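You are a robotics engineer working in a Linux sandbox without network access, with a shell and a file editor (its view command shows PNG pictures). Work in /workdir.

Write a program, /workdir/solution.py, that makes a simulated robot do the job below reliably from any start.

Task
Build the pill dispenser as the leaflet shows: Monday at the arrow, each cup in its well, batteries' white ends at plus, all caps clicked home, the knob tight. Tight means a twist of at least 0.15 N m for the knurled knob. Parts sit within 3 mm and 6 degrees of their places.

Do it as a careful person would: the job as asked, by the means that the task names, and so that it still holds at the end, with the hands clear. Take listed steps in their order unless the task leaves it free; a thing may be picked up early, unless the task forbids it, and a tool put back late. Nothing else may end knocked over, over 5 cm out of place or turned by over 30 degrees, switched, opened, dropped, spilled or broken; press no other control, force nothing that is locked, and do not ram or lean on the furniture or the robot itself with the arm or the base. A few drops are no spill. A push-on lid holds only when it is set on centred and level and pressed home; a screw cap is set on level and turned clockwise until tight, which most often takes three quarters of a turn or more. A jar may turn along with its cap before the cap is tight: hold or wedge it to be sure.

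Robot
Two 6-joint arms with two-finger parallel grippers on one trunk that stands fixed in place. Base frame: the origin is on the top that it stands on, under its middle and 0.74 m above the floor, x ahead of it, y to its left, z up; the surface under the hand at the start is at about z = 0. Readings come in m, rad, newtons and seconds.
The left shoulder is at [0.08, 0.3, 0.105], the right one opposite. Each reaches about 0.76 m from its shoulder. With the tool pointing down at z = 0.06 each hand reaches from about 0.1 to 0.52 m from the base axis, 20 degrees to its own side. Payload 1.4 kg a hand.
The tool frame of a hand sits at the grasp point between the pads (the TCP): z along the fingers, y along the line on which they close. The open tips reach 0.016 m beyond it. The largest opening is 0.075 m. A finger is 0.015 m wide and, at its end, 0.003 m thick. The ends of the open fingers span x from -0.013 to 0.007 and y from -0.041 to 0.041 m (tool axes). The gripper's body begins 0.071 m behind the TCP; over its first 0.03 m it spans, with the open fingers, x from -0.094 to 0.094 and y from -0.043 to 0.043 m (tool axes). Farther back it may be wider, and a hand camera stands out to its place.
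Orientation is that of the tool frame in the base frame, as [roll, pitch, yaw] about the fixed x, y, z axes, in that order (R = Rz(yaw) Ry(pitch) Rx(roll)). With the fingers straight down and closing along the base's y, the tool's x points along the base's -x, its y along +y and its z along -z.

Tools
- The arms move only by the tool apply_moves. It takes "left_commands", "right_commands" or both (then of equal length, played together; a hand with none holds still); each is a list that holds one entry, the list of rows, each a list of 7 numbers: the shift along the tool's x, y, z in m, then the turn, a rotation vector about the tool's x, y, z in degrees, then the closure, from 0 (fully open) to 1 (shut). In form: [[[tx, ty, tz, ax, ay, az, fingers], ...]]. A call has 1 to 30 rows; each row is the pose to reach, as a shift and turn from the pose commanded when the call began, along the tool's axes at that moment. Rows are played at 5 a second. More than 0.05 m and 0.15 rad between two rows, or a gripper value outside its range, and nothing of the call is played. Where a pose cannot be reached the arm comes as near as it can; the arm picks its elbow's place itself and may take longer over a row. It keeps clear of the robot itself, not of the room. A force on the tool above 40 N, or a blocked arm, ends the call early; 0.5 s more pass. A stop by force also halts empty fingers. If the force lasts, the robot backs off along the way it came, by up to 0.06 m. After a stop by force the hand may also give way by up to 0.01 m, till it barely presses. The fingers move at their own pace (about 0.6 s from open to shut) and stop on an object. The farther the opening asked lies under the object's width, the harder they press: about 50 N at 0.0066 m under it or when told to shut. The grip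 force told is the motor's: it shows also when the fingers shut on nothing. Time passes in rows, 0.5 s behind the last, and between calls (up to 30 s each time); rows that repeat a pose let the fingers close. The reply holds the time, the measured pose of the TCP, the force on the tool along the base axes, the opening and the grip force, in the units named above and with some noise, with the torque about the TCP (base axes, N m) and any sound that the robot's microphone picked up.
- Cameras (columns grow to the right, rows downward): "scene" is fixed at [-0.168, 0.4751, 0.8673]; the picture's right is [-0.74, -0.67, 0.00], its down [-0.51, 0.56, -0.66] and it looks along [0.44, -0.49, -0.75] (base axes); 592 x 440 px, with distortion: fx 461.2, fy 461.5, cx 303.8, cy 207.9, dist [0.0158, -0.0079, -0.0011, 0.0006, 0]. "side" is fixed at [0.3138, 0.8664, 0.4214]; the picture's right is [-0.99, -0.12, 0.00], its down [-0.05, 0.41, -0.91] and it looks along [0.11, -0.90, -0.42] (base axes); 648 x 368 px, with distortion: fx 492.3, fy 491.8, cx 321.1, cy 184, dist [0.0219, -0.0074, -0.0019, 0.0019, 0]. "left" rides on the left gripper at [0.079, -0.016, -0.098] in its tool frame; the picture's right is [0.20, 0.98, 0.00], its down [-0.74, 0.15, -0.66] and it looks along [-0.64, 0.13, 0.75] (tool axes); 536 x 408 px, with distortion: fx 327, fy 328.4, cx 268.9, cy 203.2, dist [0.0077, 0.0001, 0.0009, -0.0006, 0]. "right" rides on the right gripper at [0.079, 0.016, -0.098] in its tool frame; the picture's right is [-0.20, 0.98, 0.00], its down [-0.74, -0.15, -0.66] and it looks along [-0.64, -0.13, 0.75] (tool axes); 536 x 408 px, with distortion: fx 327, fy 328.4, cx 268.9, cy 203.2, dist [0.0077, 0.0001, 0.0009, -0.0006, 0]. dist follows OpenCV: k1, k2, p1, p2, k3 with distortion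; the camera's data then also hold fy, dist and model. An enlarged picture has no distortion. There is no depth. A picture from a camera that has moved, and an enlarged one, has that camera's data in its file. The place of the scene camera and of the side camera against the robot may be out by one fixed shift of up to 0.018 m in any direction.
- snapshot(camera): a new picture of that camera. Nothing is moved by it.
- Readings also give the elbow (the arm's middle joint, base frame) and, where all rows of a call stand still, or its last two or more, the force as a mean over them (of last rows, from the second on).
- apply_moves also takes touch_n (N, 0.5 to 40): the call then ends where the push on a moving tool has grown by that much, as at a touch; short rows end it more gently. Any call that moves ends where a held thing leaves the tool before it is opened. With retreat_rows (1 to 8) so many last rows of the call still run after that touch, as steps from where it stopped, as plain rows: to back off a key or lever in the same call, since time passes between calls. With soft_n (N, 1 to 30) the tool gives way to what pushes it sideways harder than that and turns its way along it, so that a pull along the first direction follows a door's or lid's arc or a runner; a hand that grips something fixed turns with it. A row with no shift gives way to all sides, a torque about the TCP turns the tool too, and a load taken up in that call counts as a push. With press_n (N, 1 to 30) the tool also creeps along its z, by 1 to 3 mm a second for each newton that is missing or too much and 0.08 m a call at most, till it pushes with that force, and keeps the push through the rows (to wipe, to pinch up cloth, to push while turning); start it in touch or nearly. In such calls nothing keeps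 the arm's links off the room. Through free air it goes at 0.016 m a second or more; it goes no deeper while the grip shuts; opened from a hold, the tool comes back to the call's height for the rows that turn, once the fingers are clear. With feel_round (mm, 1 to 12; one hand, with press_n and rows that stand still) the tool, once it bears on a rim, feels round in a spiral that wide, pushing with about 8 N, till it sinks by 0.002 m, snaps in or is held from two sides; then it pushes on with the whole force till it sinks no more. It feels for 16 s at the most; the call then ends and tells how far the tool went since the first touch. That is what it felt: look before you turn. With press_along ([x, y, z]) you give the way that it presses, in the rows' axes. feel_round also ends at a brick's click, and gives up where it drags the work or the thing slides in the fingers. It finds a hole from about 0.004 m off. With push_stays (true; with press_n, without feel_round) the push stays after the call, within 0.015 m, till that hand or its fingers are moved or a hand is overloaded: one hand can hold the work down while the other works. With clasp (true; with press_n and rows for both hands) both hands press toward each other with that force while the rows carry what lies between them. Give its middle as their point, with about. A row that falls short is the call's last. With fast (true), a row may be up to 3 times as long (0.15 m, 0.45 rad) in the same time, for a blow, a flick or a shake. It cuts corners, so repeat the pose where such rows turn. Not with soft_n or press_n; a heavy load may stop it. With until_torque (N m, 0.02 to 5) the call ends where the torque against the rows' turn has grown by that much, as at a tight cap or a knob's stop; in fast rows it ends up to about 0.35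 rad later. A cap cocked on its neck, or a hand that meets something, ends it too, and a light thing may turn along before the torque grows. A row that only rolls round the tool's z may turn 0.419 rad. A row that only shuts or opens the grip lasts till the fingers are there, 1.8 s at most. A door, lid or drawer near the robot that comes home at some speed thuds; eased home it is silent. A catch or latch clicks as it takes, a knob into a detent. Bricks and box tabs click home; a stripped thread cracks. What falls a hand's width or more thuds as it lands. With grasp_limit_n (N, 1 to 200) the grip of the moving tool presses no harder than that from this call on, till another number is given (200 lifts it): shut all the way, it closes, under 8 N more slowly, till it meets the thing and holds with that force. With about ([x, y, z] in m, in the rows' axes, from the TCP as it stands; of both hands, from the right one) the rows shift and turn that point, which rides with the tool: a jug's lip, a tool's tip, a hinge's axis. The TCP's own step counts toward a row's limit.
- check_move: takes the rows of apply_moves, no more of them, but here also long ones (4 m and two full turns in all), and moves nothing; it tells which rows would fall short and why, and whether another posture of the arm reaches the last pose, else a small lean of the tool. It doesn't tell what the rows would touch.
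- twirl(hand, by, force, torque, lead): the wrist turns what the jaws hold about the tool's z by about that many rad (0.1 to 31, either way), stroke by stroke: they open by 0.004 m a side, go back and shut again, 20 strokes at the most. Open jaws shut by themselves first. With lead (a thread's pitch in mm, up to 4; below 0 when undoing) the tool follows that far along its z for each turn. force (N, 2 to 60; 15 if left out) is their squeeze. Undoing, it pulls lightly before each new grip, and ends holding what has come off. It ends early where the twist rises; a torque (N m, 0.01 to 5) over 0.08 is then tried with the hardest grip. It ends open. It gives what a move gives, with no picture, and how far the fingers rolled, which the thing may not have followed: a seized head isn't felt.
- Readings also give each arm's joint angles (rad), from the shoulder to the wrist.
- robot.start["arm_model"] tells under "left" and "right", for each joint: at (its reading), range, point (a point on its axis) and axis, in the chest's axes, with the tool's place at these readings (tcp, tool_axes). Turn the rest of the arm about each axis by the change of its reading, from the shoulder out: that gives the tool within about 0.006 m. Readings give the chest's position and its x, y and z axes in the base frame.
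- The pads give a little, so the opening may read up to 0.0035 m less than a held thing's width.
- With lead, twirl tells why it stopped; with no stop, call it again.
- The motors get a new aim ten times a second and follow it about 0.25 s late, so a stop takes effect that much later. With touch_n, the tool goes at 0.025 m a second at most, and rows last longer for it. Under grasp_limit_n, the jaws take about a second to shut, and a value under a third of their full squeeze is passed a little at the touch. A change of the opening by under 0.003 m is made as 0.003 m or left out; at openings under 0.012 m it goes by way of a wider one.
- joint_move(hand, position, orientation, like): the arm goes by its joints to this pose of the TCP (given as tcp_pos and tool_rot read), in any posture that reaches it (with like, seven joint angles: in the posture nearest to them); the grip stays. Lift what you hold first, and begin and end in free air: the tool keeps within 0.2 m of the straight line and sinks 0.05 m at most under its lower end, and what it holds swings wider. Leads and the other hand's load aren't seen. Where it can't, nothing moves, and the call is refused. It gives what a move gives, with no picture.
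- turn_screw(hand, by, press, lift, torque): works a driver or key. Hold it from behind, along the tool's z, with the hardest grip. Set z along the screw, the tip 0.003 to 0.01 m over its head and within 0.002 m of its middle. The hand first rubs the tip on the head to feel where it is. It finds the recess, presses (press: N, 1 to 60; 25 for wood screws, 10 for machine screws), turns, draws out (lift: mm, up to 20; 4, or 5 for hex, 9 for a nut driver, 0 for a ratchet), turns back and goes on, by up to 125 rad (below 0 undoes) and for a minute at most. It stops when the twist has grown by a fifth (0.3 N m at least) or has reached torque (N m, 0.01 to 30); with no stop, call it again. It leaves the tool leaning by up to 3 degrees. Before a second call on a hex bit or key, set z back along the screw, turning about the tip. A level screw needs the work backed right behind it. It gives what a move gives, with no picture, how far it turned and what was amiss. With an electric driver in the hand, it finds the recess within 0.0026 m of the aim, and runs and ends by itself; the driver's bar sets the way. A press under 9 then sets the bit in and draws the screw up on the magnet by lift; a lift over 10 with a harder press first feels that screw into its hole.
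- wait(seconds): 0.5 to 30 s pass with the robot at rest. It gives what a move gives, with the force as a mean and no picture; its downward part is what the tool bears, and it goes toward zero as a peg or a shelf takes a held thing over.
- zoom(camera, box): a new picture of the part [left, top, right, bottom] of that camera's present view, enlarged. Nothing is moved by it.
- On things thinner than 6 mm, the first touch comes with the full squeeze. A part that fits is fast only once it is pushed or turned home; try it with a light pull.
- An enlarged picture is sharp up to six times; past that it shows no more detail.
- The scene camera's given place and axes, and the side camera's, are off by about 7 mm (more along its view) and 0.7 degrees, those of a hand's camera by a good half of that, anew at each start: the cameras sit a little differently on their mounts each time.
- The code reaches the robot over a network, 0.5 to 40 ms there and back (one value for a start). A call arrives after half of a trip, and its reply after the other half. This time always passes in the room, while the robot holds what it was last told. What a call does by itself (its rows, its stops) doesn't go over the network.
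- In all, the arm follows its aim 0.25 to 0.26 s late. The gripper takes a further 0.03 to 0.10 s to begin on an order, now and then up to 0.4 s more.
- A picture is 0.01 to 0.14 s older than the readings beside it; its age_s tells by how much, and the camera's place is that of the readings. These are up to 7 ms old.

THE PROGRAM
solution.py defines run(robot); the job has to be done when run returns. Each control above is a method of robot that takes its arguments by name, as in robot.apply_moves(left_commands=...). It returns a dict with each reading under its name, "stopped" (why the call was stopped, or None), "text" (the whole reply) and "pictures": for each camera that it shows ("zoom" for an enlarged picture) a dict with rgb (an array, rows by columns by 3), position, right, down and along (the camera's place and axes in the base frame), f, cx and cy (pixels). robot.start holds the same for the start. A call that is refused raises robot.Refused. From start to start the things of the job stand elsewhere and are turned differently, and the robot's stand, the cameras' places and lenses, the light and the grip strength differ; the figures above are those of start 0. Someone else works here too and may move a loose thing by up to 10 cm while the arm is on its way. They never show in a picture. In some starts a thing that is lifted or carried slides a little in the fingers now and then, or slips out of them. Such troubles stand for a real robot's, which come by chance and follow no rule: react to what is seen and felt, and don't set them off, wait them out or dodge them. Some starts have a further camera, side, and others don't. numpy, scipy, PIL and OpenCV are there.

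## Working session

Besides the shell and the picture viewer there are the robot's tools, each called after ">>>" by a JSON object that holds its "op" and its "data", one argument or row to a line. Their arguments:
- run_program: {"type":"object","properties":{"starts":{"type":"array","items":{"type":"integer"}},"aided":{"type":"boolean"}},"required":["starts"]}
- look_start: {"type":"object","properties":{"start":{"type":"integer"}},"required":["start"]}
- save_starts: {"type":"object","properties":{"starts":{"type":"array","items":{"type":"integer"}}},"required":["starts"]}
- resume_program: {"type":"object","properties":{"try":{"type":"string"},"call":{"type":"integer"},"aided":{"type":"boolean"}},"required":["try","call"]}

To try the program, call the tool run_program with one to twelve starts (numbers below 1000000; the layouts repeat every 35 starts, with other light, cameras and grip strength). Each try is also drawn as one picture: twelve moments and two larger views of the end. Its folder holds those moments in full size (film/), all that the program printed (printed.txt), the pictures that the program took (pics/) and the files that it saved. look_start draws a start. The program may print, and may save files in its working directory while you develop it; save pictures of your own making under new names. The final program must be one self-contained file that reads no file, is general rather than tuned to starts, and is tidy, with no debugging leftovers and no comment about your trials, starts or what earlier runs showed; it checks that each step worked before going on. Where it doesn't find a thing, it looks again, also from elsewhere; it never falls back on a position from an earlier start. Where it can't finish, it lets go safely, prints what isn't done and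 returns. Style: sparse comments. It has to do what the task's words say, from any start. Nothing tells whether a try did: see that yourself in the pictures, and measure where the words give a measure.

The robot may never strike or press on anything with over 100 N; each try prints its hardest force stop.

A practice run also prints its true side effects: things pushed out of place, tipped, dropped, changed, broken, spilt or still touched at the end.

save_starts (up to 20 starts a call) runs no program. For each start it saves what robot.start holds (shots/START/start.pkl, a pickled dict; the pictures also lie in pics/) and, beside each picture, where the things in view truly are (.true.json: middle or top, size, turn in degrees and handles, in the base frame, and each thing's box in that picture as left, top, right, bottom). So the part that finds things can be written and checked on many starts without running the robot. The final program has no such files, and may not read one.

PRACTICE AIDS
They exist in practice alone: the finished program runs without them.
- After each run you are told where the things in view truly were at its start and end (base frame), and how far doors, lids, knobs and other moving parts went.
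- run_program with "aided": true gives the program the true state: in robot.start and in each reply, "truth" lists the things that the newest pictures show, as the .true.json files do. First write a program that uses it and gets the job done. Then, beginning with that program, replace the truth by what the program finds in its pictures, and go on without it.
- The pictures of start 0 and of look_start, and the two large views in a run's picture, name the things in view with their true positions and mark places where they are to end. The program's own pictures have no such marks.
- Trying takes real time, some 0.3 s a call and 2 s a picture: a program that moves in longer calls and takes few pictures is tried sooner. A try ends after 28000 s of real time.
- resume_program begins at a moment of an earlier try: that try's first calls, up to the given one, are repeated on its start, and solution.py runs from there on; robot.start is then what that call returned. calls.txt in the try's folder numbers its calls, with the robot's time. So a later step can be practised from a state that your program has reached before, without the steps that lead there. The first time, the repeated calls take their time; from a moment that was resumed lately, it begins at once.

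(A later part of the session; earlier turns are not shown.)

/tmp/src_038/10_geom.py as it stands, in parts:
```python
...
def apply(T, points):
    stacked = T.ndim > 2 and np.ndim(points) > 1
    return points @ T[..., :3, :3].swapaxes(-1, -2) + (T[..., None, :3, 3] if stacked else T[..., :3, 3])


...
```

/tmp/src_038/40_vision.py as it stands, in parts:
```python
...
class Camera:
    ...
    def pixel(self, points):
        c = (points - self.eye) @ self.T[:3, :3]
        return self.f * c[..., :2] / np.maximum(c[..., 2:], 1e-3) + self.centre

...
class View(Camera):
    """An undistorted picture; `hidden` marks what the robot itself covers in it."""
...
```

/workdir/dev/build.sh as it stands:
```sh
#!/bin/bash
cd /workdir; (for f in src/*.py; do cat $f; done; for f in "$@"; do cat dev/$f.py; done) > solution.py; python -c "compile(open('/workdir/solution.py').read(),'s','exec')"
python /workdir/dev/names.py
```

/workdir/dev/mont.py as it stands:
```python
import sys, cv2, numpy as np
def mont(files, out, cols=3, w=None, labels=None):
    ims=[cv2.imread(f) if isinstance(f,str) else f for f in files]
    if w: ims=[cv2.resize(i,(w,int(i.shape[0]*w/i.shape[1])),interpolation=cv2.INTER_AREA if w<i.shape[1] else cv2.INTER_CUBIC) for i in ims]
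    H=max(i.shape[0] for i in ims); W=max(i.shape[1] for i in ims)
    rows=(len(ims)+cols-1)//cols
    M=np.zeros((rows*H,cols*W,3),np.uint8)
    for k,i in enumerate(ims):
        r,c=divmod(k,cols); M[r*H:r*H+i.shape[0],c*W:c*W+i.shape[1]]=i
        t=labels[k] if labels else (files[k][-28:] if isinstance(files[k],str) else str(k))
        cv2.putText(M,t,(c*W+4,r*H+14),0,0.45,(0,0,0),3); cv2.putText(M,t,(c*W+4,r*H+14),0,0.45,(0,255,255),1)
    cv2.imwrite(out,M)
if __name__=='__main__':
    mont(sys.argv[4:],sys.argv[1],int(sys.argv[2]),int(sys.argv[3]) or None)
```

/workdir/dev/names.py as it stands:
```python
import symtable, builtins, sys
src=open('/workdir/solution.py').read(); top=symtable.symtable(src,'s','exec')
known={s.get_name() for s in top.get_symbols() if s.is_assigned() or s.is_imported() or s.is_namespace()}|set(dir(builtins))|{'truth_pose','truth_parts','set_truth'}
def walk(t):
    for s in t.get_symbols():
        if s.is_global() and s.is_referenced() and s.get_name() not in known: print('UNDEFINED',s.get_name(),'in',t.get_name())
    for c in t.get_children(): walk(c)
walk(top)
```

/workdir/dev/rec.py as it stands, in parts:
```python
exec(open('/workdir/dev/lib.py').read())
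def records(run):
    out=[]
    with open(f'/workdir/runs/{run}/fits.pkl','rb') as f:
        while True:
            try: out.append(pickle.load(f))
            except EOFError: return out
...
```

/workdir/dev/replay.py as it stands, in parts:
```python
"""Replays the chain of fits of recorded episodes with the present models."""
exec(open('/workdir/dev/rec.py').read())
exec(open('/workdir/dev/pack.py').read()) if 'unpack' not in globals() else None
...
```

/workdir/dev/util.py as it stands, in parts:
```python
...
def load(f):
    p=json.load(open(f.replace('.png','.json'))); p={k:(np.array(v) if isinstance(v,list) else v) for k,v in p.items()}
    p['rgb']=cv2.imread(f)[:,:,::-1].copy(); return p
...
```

View /workdir/v/a.jpg

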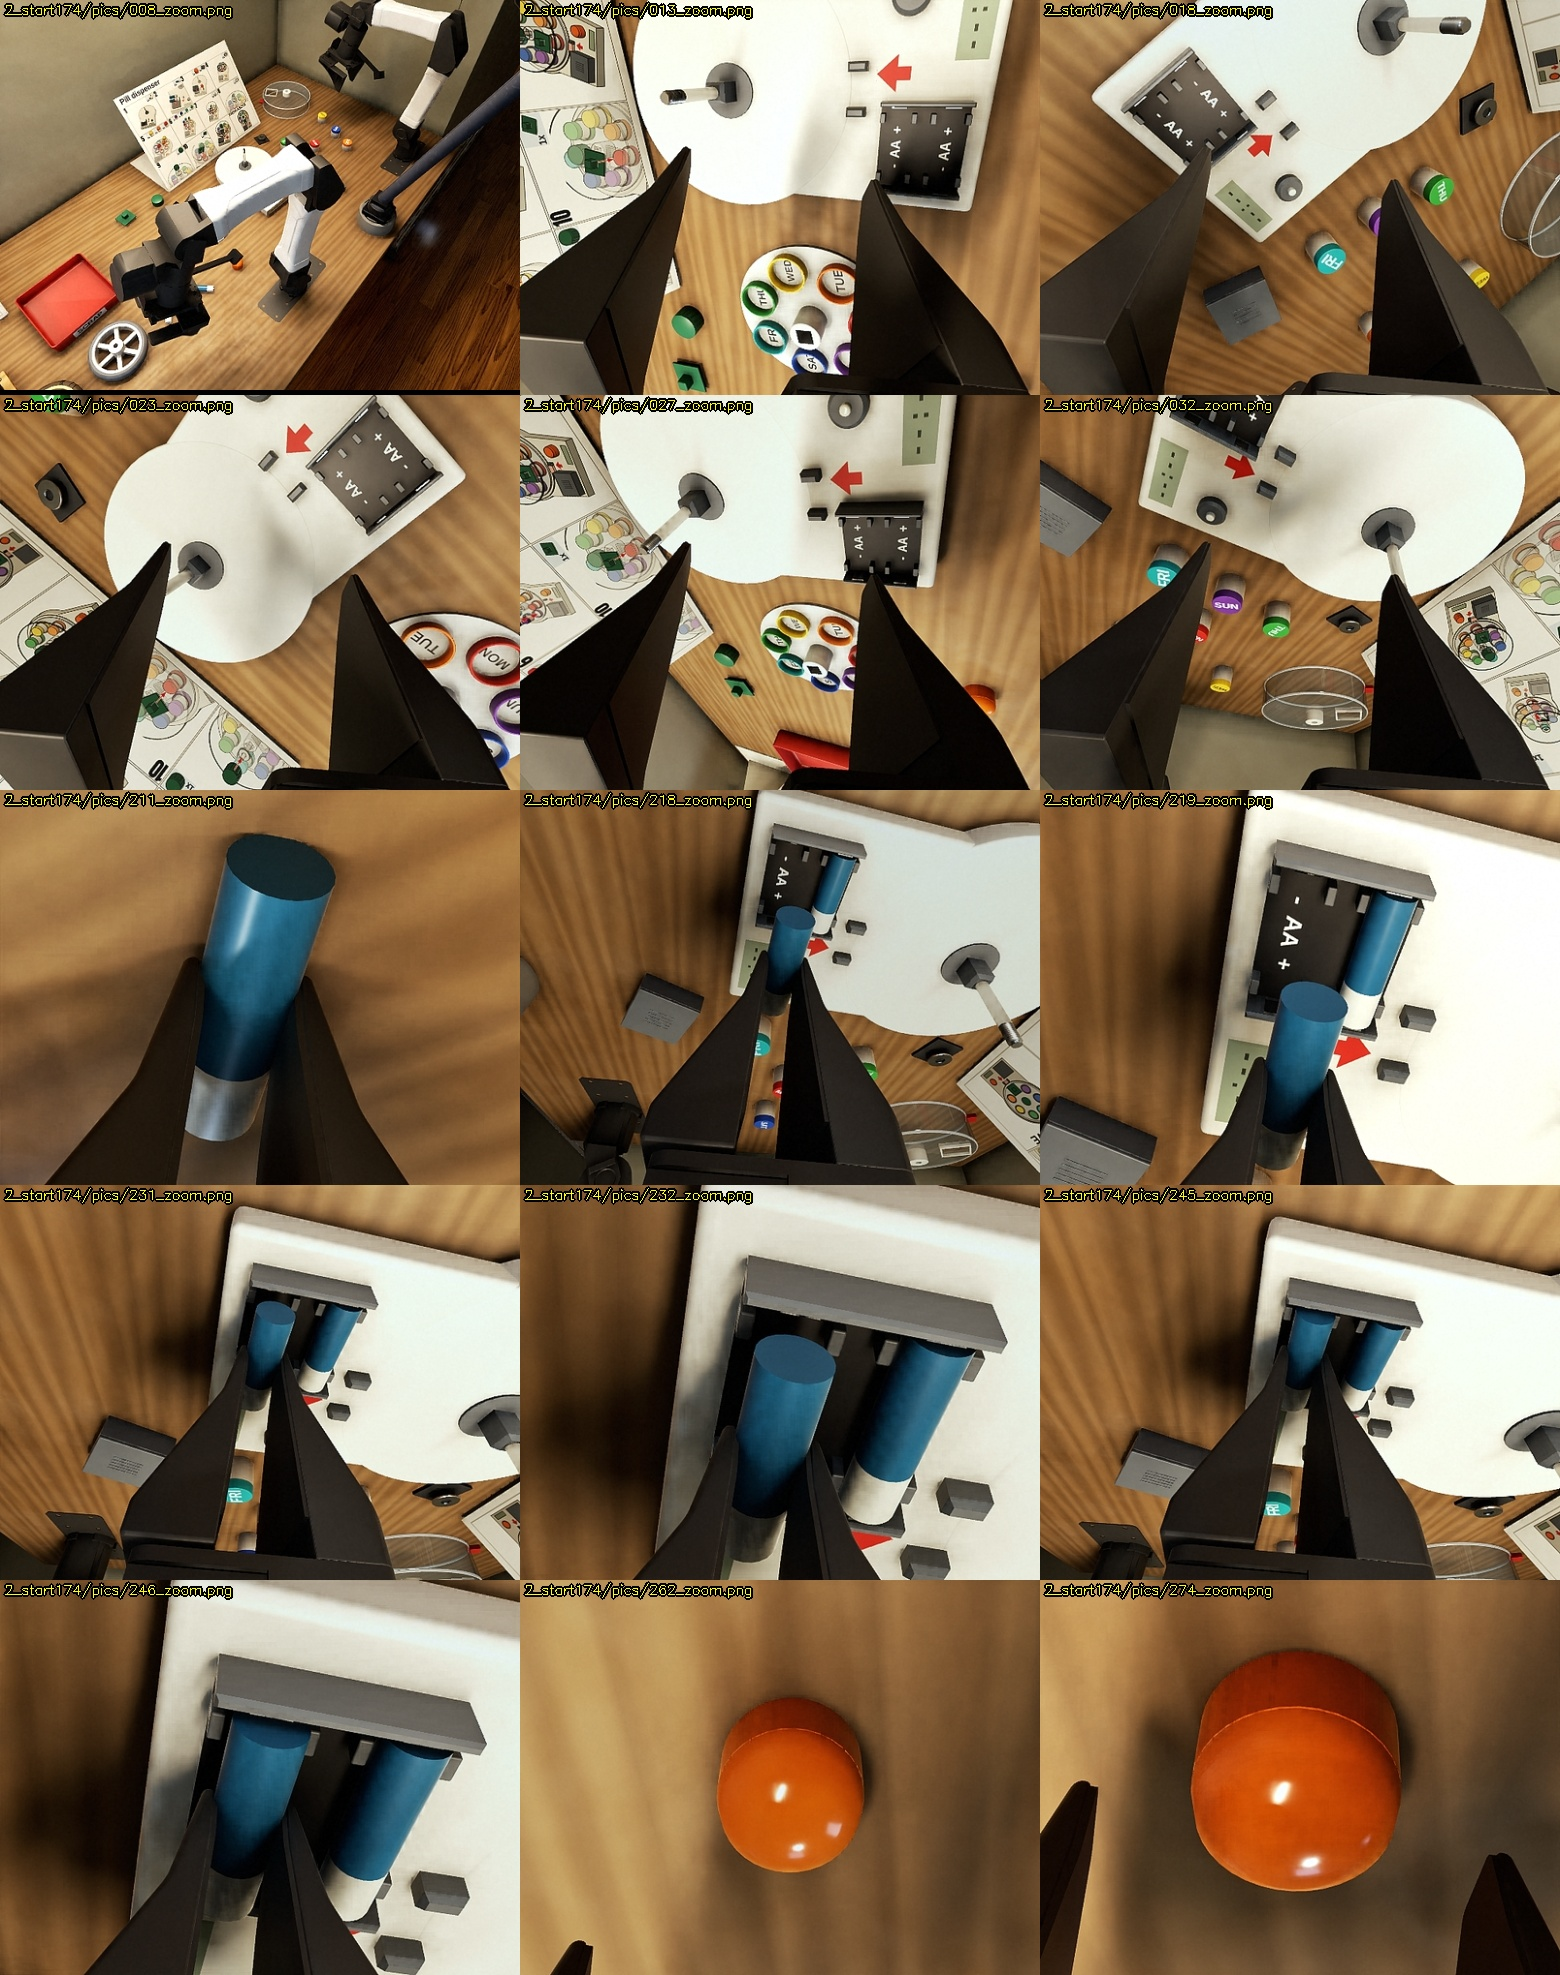

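```bash
cd /workdir; export OMP_NUM_THREADS=1; cat dev/rec.py | head -40; cat > /tmp/bay.py <<'EOF'
exec(open('/workdir/dev/lib.py').read())
exec(open('/workdir/dev/rec.py').read())
tiles=[]
for d in sorted(glob.glob('/workdir/runs/04[12]_*')+glob.glob('/workdir/runs/038_*')):
    f=open(d+'/fits.pkl','rb'); best=None
    while True:
        try: r=pickle.load(f)
        except EOFError: break
        if r['kind']=='refit' and r['part']==0 and r['load']==0:
            best=r; break
    if best is None: continue
    pv=best['views'][0]; pic=dict(pv['pic']); pic['rgb']=cv2.imdecode(pic['rgb'],1)
    v=View(pic); v.T=pv['T']
    xs,ys=np.meshgrid(np.linspace(-0.175,-0.095,160),np.linspace(0.075,-0.02,190))
    P=apply(best['T'],np.stack([xs,ys,0*xs+0.030],-1).reshape(-1,3))
    px=v.pixel(P).reshape(190,160,2).astype(np.float32)
    t=cv2.remap(pic['rgb'],px[...,0],px[...,1],cv2.INTER_LINEAR)[:,:,::-1].copy()
    cv2.putText(t,str(int(d.rsplit('start')[1])%35),(2,185),0,0.6,(0,0,255),2); tiles.append(t)
while len(tiles)%9: tiles.append(tiles[0]*0)
cv2.imwrite('/workdir/v/a.jpg',np.vstack([np.hstack(tiles[i:i+9]) for i in range(0,len(tiles),9)]))
EOF
python /tmp/bay.py
```

```text
exec(open('/workdir/dev/lib.py').read())
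def records(run):
    out=[]
    with open(f'/workdir/runs/{run}/fits.pkl','rb') as f:
        while True:
            try: out.append(pickle.load(f))
            except EOFError: return out
class _R: pass
def world(r):
    P=Searcher.__new__(Searcher); P.base,P.parts=leaflet_steps(); P.stand=washer_stand(); P.wheel,P.cover,P.washer,P.knob=P.parts[4],*P.parts[12:15]; P.bench=r.get('bench'); P.arms=[_R(),_R()]
    for p,(a,b) in zip([P.base]+P.parts,r['places']): p.place,p.home=a,b
    V=[unpack(d) for d in r['views']]; a=P.arms[0]; P.arms[1].load=None
    a.load=None if r['load'] is None else P.parts[r['load']]; a.grip=r['grip']; a.pose=V[0].hand
    return P,a,V,([P.base]+P.parts)[r['part']] if not isinstance(r['part'],str) else P.stand
```

View /workdir/v/a.jpg

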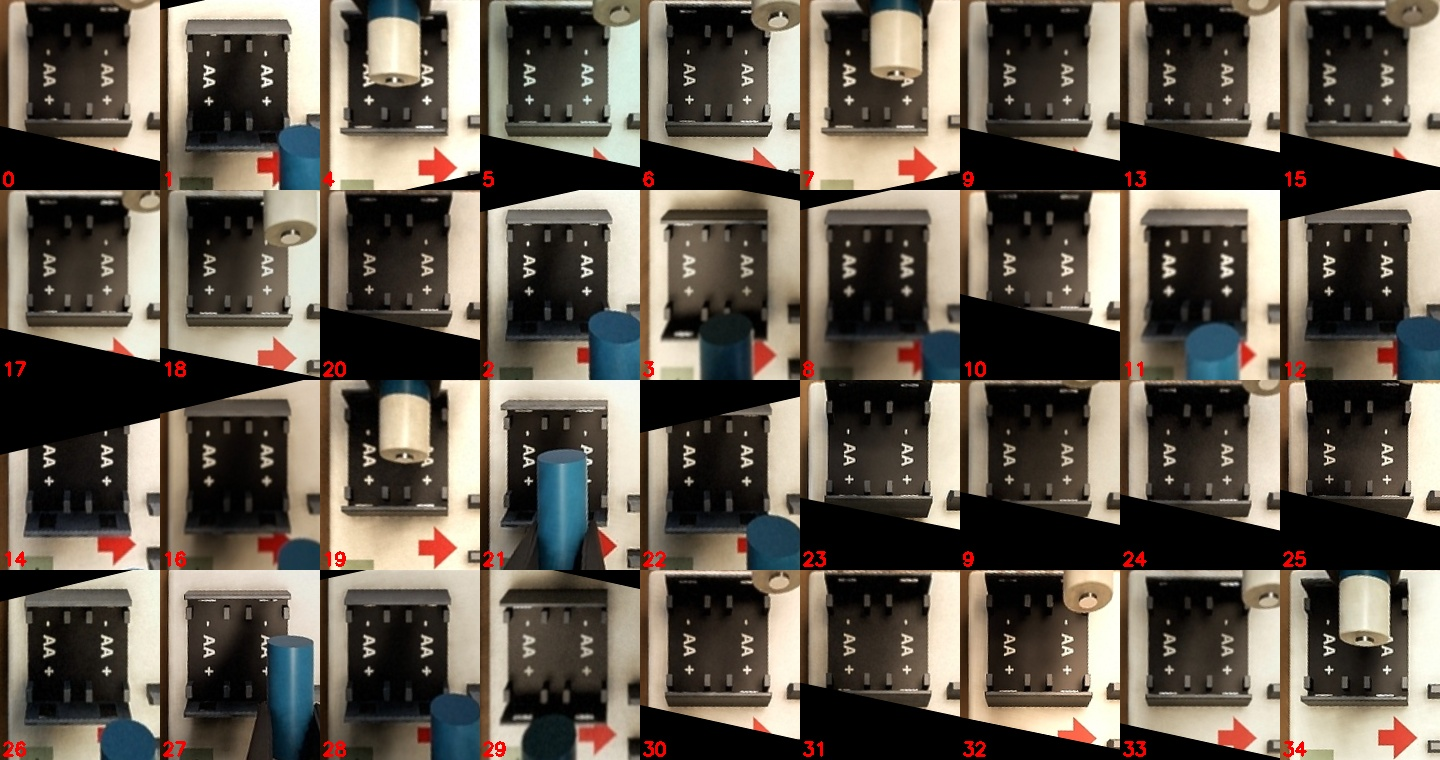

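```bash
cd /workdir; export OMP_NUM_THREADS=1; ls runs | head -8; find runs -maxdepth 2 -iname '*leaf*' | head; find . -maxdepth 2 -iname '*leaf*' | head; cat > /tmp/leaf.py <<'EOF'
exec(open('/workdir/dev/rec.py').read())
# rectify the leaflet's face from hand views that show most of it
best=[]
for d in sorted(glob.glob('/workdir/runs/04[12]_*')):
    st=pickle.load(open(d+'/state_survey.pkl','rb')); B=st['bench']
    u,w=np.meshgrid(np.linspace(0.2134,-0.2134,1100),np.linspace(1,0,790))
    P=apply(B,np.stack([0.156*w,u,0.0027+0.2613*w],-1).reshape(-1,3))
    for j in sorted(glob.glob(d+'/pics/0[0-9][0-9]_zoom.json')):
        c=json.load(open(j))
        if not best: print(c)
        best.append(j); break
    break
EOF
python /tmp/leaf.py; ls runs/001_start0/pics 2>/dev/null | head -40
```

```text
007_start17
007_start19
008_start12
008_start24
009_start12
017_start11
017_start18
017_start19
{'position': [-0.1399, 0.7699, 0.8692], 'right': [-0.8604, -0.5097, 0.0], 'down': [-0.3637, 0.614, -0.7006], 'along': [0.357, -0.6027, -0.7136], 'f': 484.4, 'cx': 303.9, 'cy': 209.5, 'age_s': 0.116}
```

```bash
cd /workdir; cat > solution.py <<'EOF'
def run(robot):
    for box in ([125, 85, 225, 160], [205, 40, 305, 115], [150, 140, 250, 215], [220, 100, 320, 175]):
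        robot.zoom(camera='scene', box=box)
EOF
head -12 runs/042_start174/calls.txt | cut -c1-120
```

```text
1 0.1 s zoom
2 0.5 s check_move
3 0.5 s check_move
4 3.4 s apply_moves
5 3.4 s check_move
6 3.4 s check_move
7 4.7 s apply_moves
8 4.7 s zoom
9 6.9 s check_move
10 6.9 s check_move
11 10.1 s apply_moves
12 10.1 s zoom
```

>>> {"op": "resume_program", "data": {
  "try": "042_start174",
  "call": 8
}}

```text
start 174: the program ran to its end; ended at 5 s after 4 calls; force stops 0; side effects: none; picture: runs/043_start174/film.png
truly, at the start (base frame, m): dispenser base middle [0.366, 0.095, 0.05], turned -95.0 degrees; monday dose cup middle [0.3, -0.133, 0.016], turned -26.0 degrees; tuesday dose cup middle [0.221, -0.205, 0.016], turned 110.0 degrees; wednesday dose cup middle [0.365, -0.271, 0.016], turned 161.0 degrees; thursday dose cup middle [0.381, -0.078, 0.016], turned -105.0 degrees; friday dose cup middle [0.257, -0.042, 0.016], turned 99.0 degrees; saturday dose cup middle [0.285, -0.236, 0.016], turned -87.0 degrees; sunday dose cup middle [0.319, -0.057, 0.016], turned 18.0 degrees; cup wheel middle [0.364, 0.312, 0.015], turned -83.0 degrees; dispenser cover middle [0.531, -0.267, 0.029], turned 121.0 degrees; cover washer middle [0.466, -0.059, 0.013], turned -111.0 degrees; dispenser battery middle [0.219, 0.451, 0.007], turned -143.0 degrees; dispenser battery middle [0.236, 0.545, 0.007], turned 137.0 degrees; battery hatch middle [0.163, -0.025, 0.011], turned 64.0 degrees; alarm lens middle [0.201, 0.35, 0.012], turned 160.0 degrees; window lid middle [0.541, 0.442, 0.012], turned 5.0 degrees
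truly, at the end (base frame, m): dispenser base middle [0.366, 0.095, 0.05], turned -95.0 degrees; monday dose cup middle [0.3, -0.133, 0.016], turned -26.0 degrees; tuesday dose cup middle [0.221, -0.205, 0.016], turned 110.0 degrees; wednesday dose cup middle [0.365, -0.271, 0.016], turned 161.0 degrees; thursday dose cup middle [0.381, -0.078, 0.016], turned -105.0 degrees; friday dose cup middle [0.257, -0.042, 0.016], turned 99.0 degrees; saturday dose cup middle [0.285, -0.236, 0.016], turned -87.0 degrees; sunday dose cup middle [0.319, -0.057, 0.016], turned 18.0 degrees; cup wheel middle [0.364, 0.312, 0.015], turned -83.0 degrees; dispenser cover middle [0.531, -0.267, 0.029], turned 121.0 degrees; cover washer middle [0.466, -0.059, 0.013], turned -111.0 degrees; dispenser battery middle [0.219, 0.451, 0.007], turned -143.0 degrees; dispenser battery middle [0.236, 0.545, 0.007], turned 137.0 degrees; battery hatch middle [0.163, -0.025, 0.011], turned 64.0 degrees; alarm lens middle [0.201, 0.35, 0.012], turned 160.0 degrees; window lid middle [0.541, 0.442, 0.012], turned 5.0 degrees
```

```bash
cd /workdir; dev/build.sh; ls runs/043_start174/pics; python dev/mont.py v/a.jpg 2 760 $(ls runs/043_start174/pics/*_zoom.png | tail -4)
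```

```text
009_zoom.json
009_zoom.png
010_zoom.json
010_zoom.png
011_zoom.json
011_zoom.png
012_zoom.json
012_zoom.png
013_zoom.json
013_zoom.png
```

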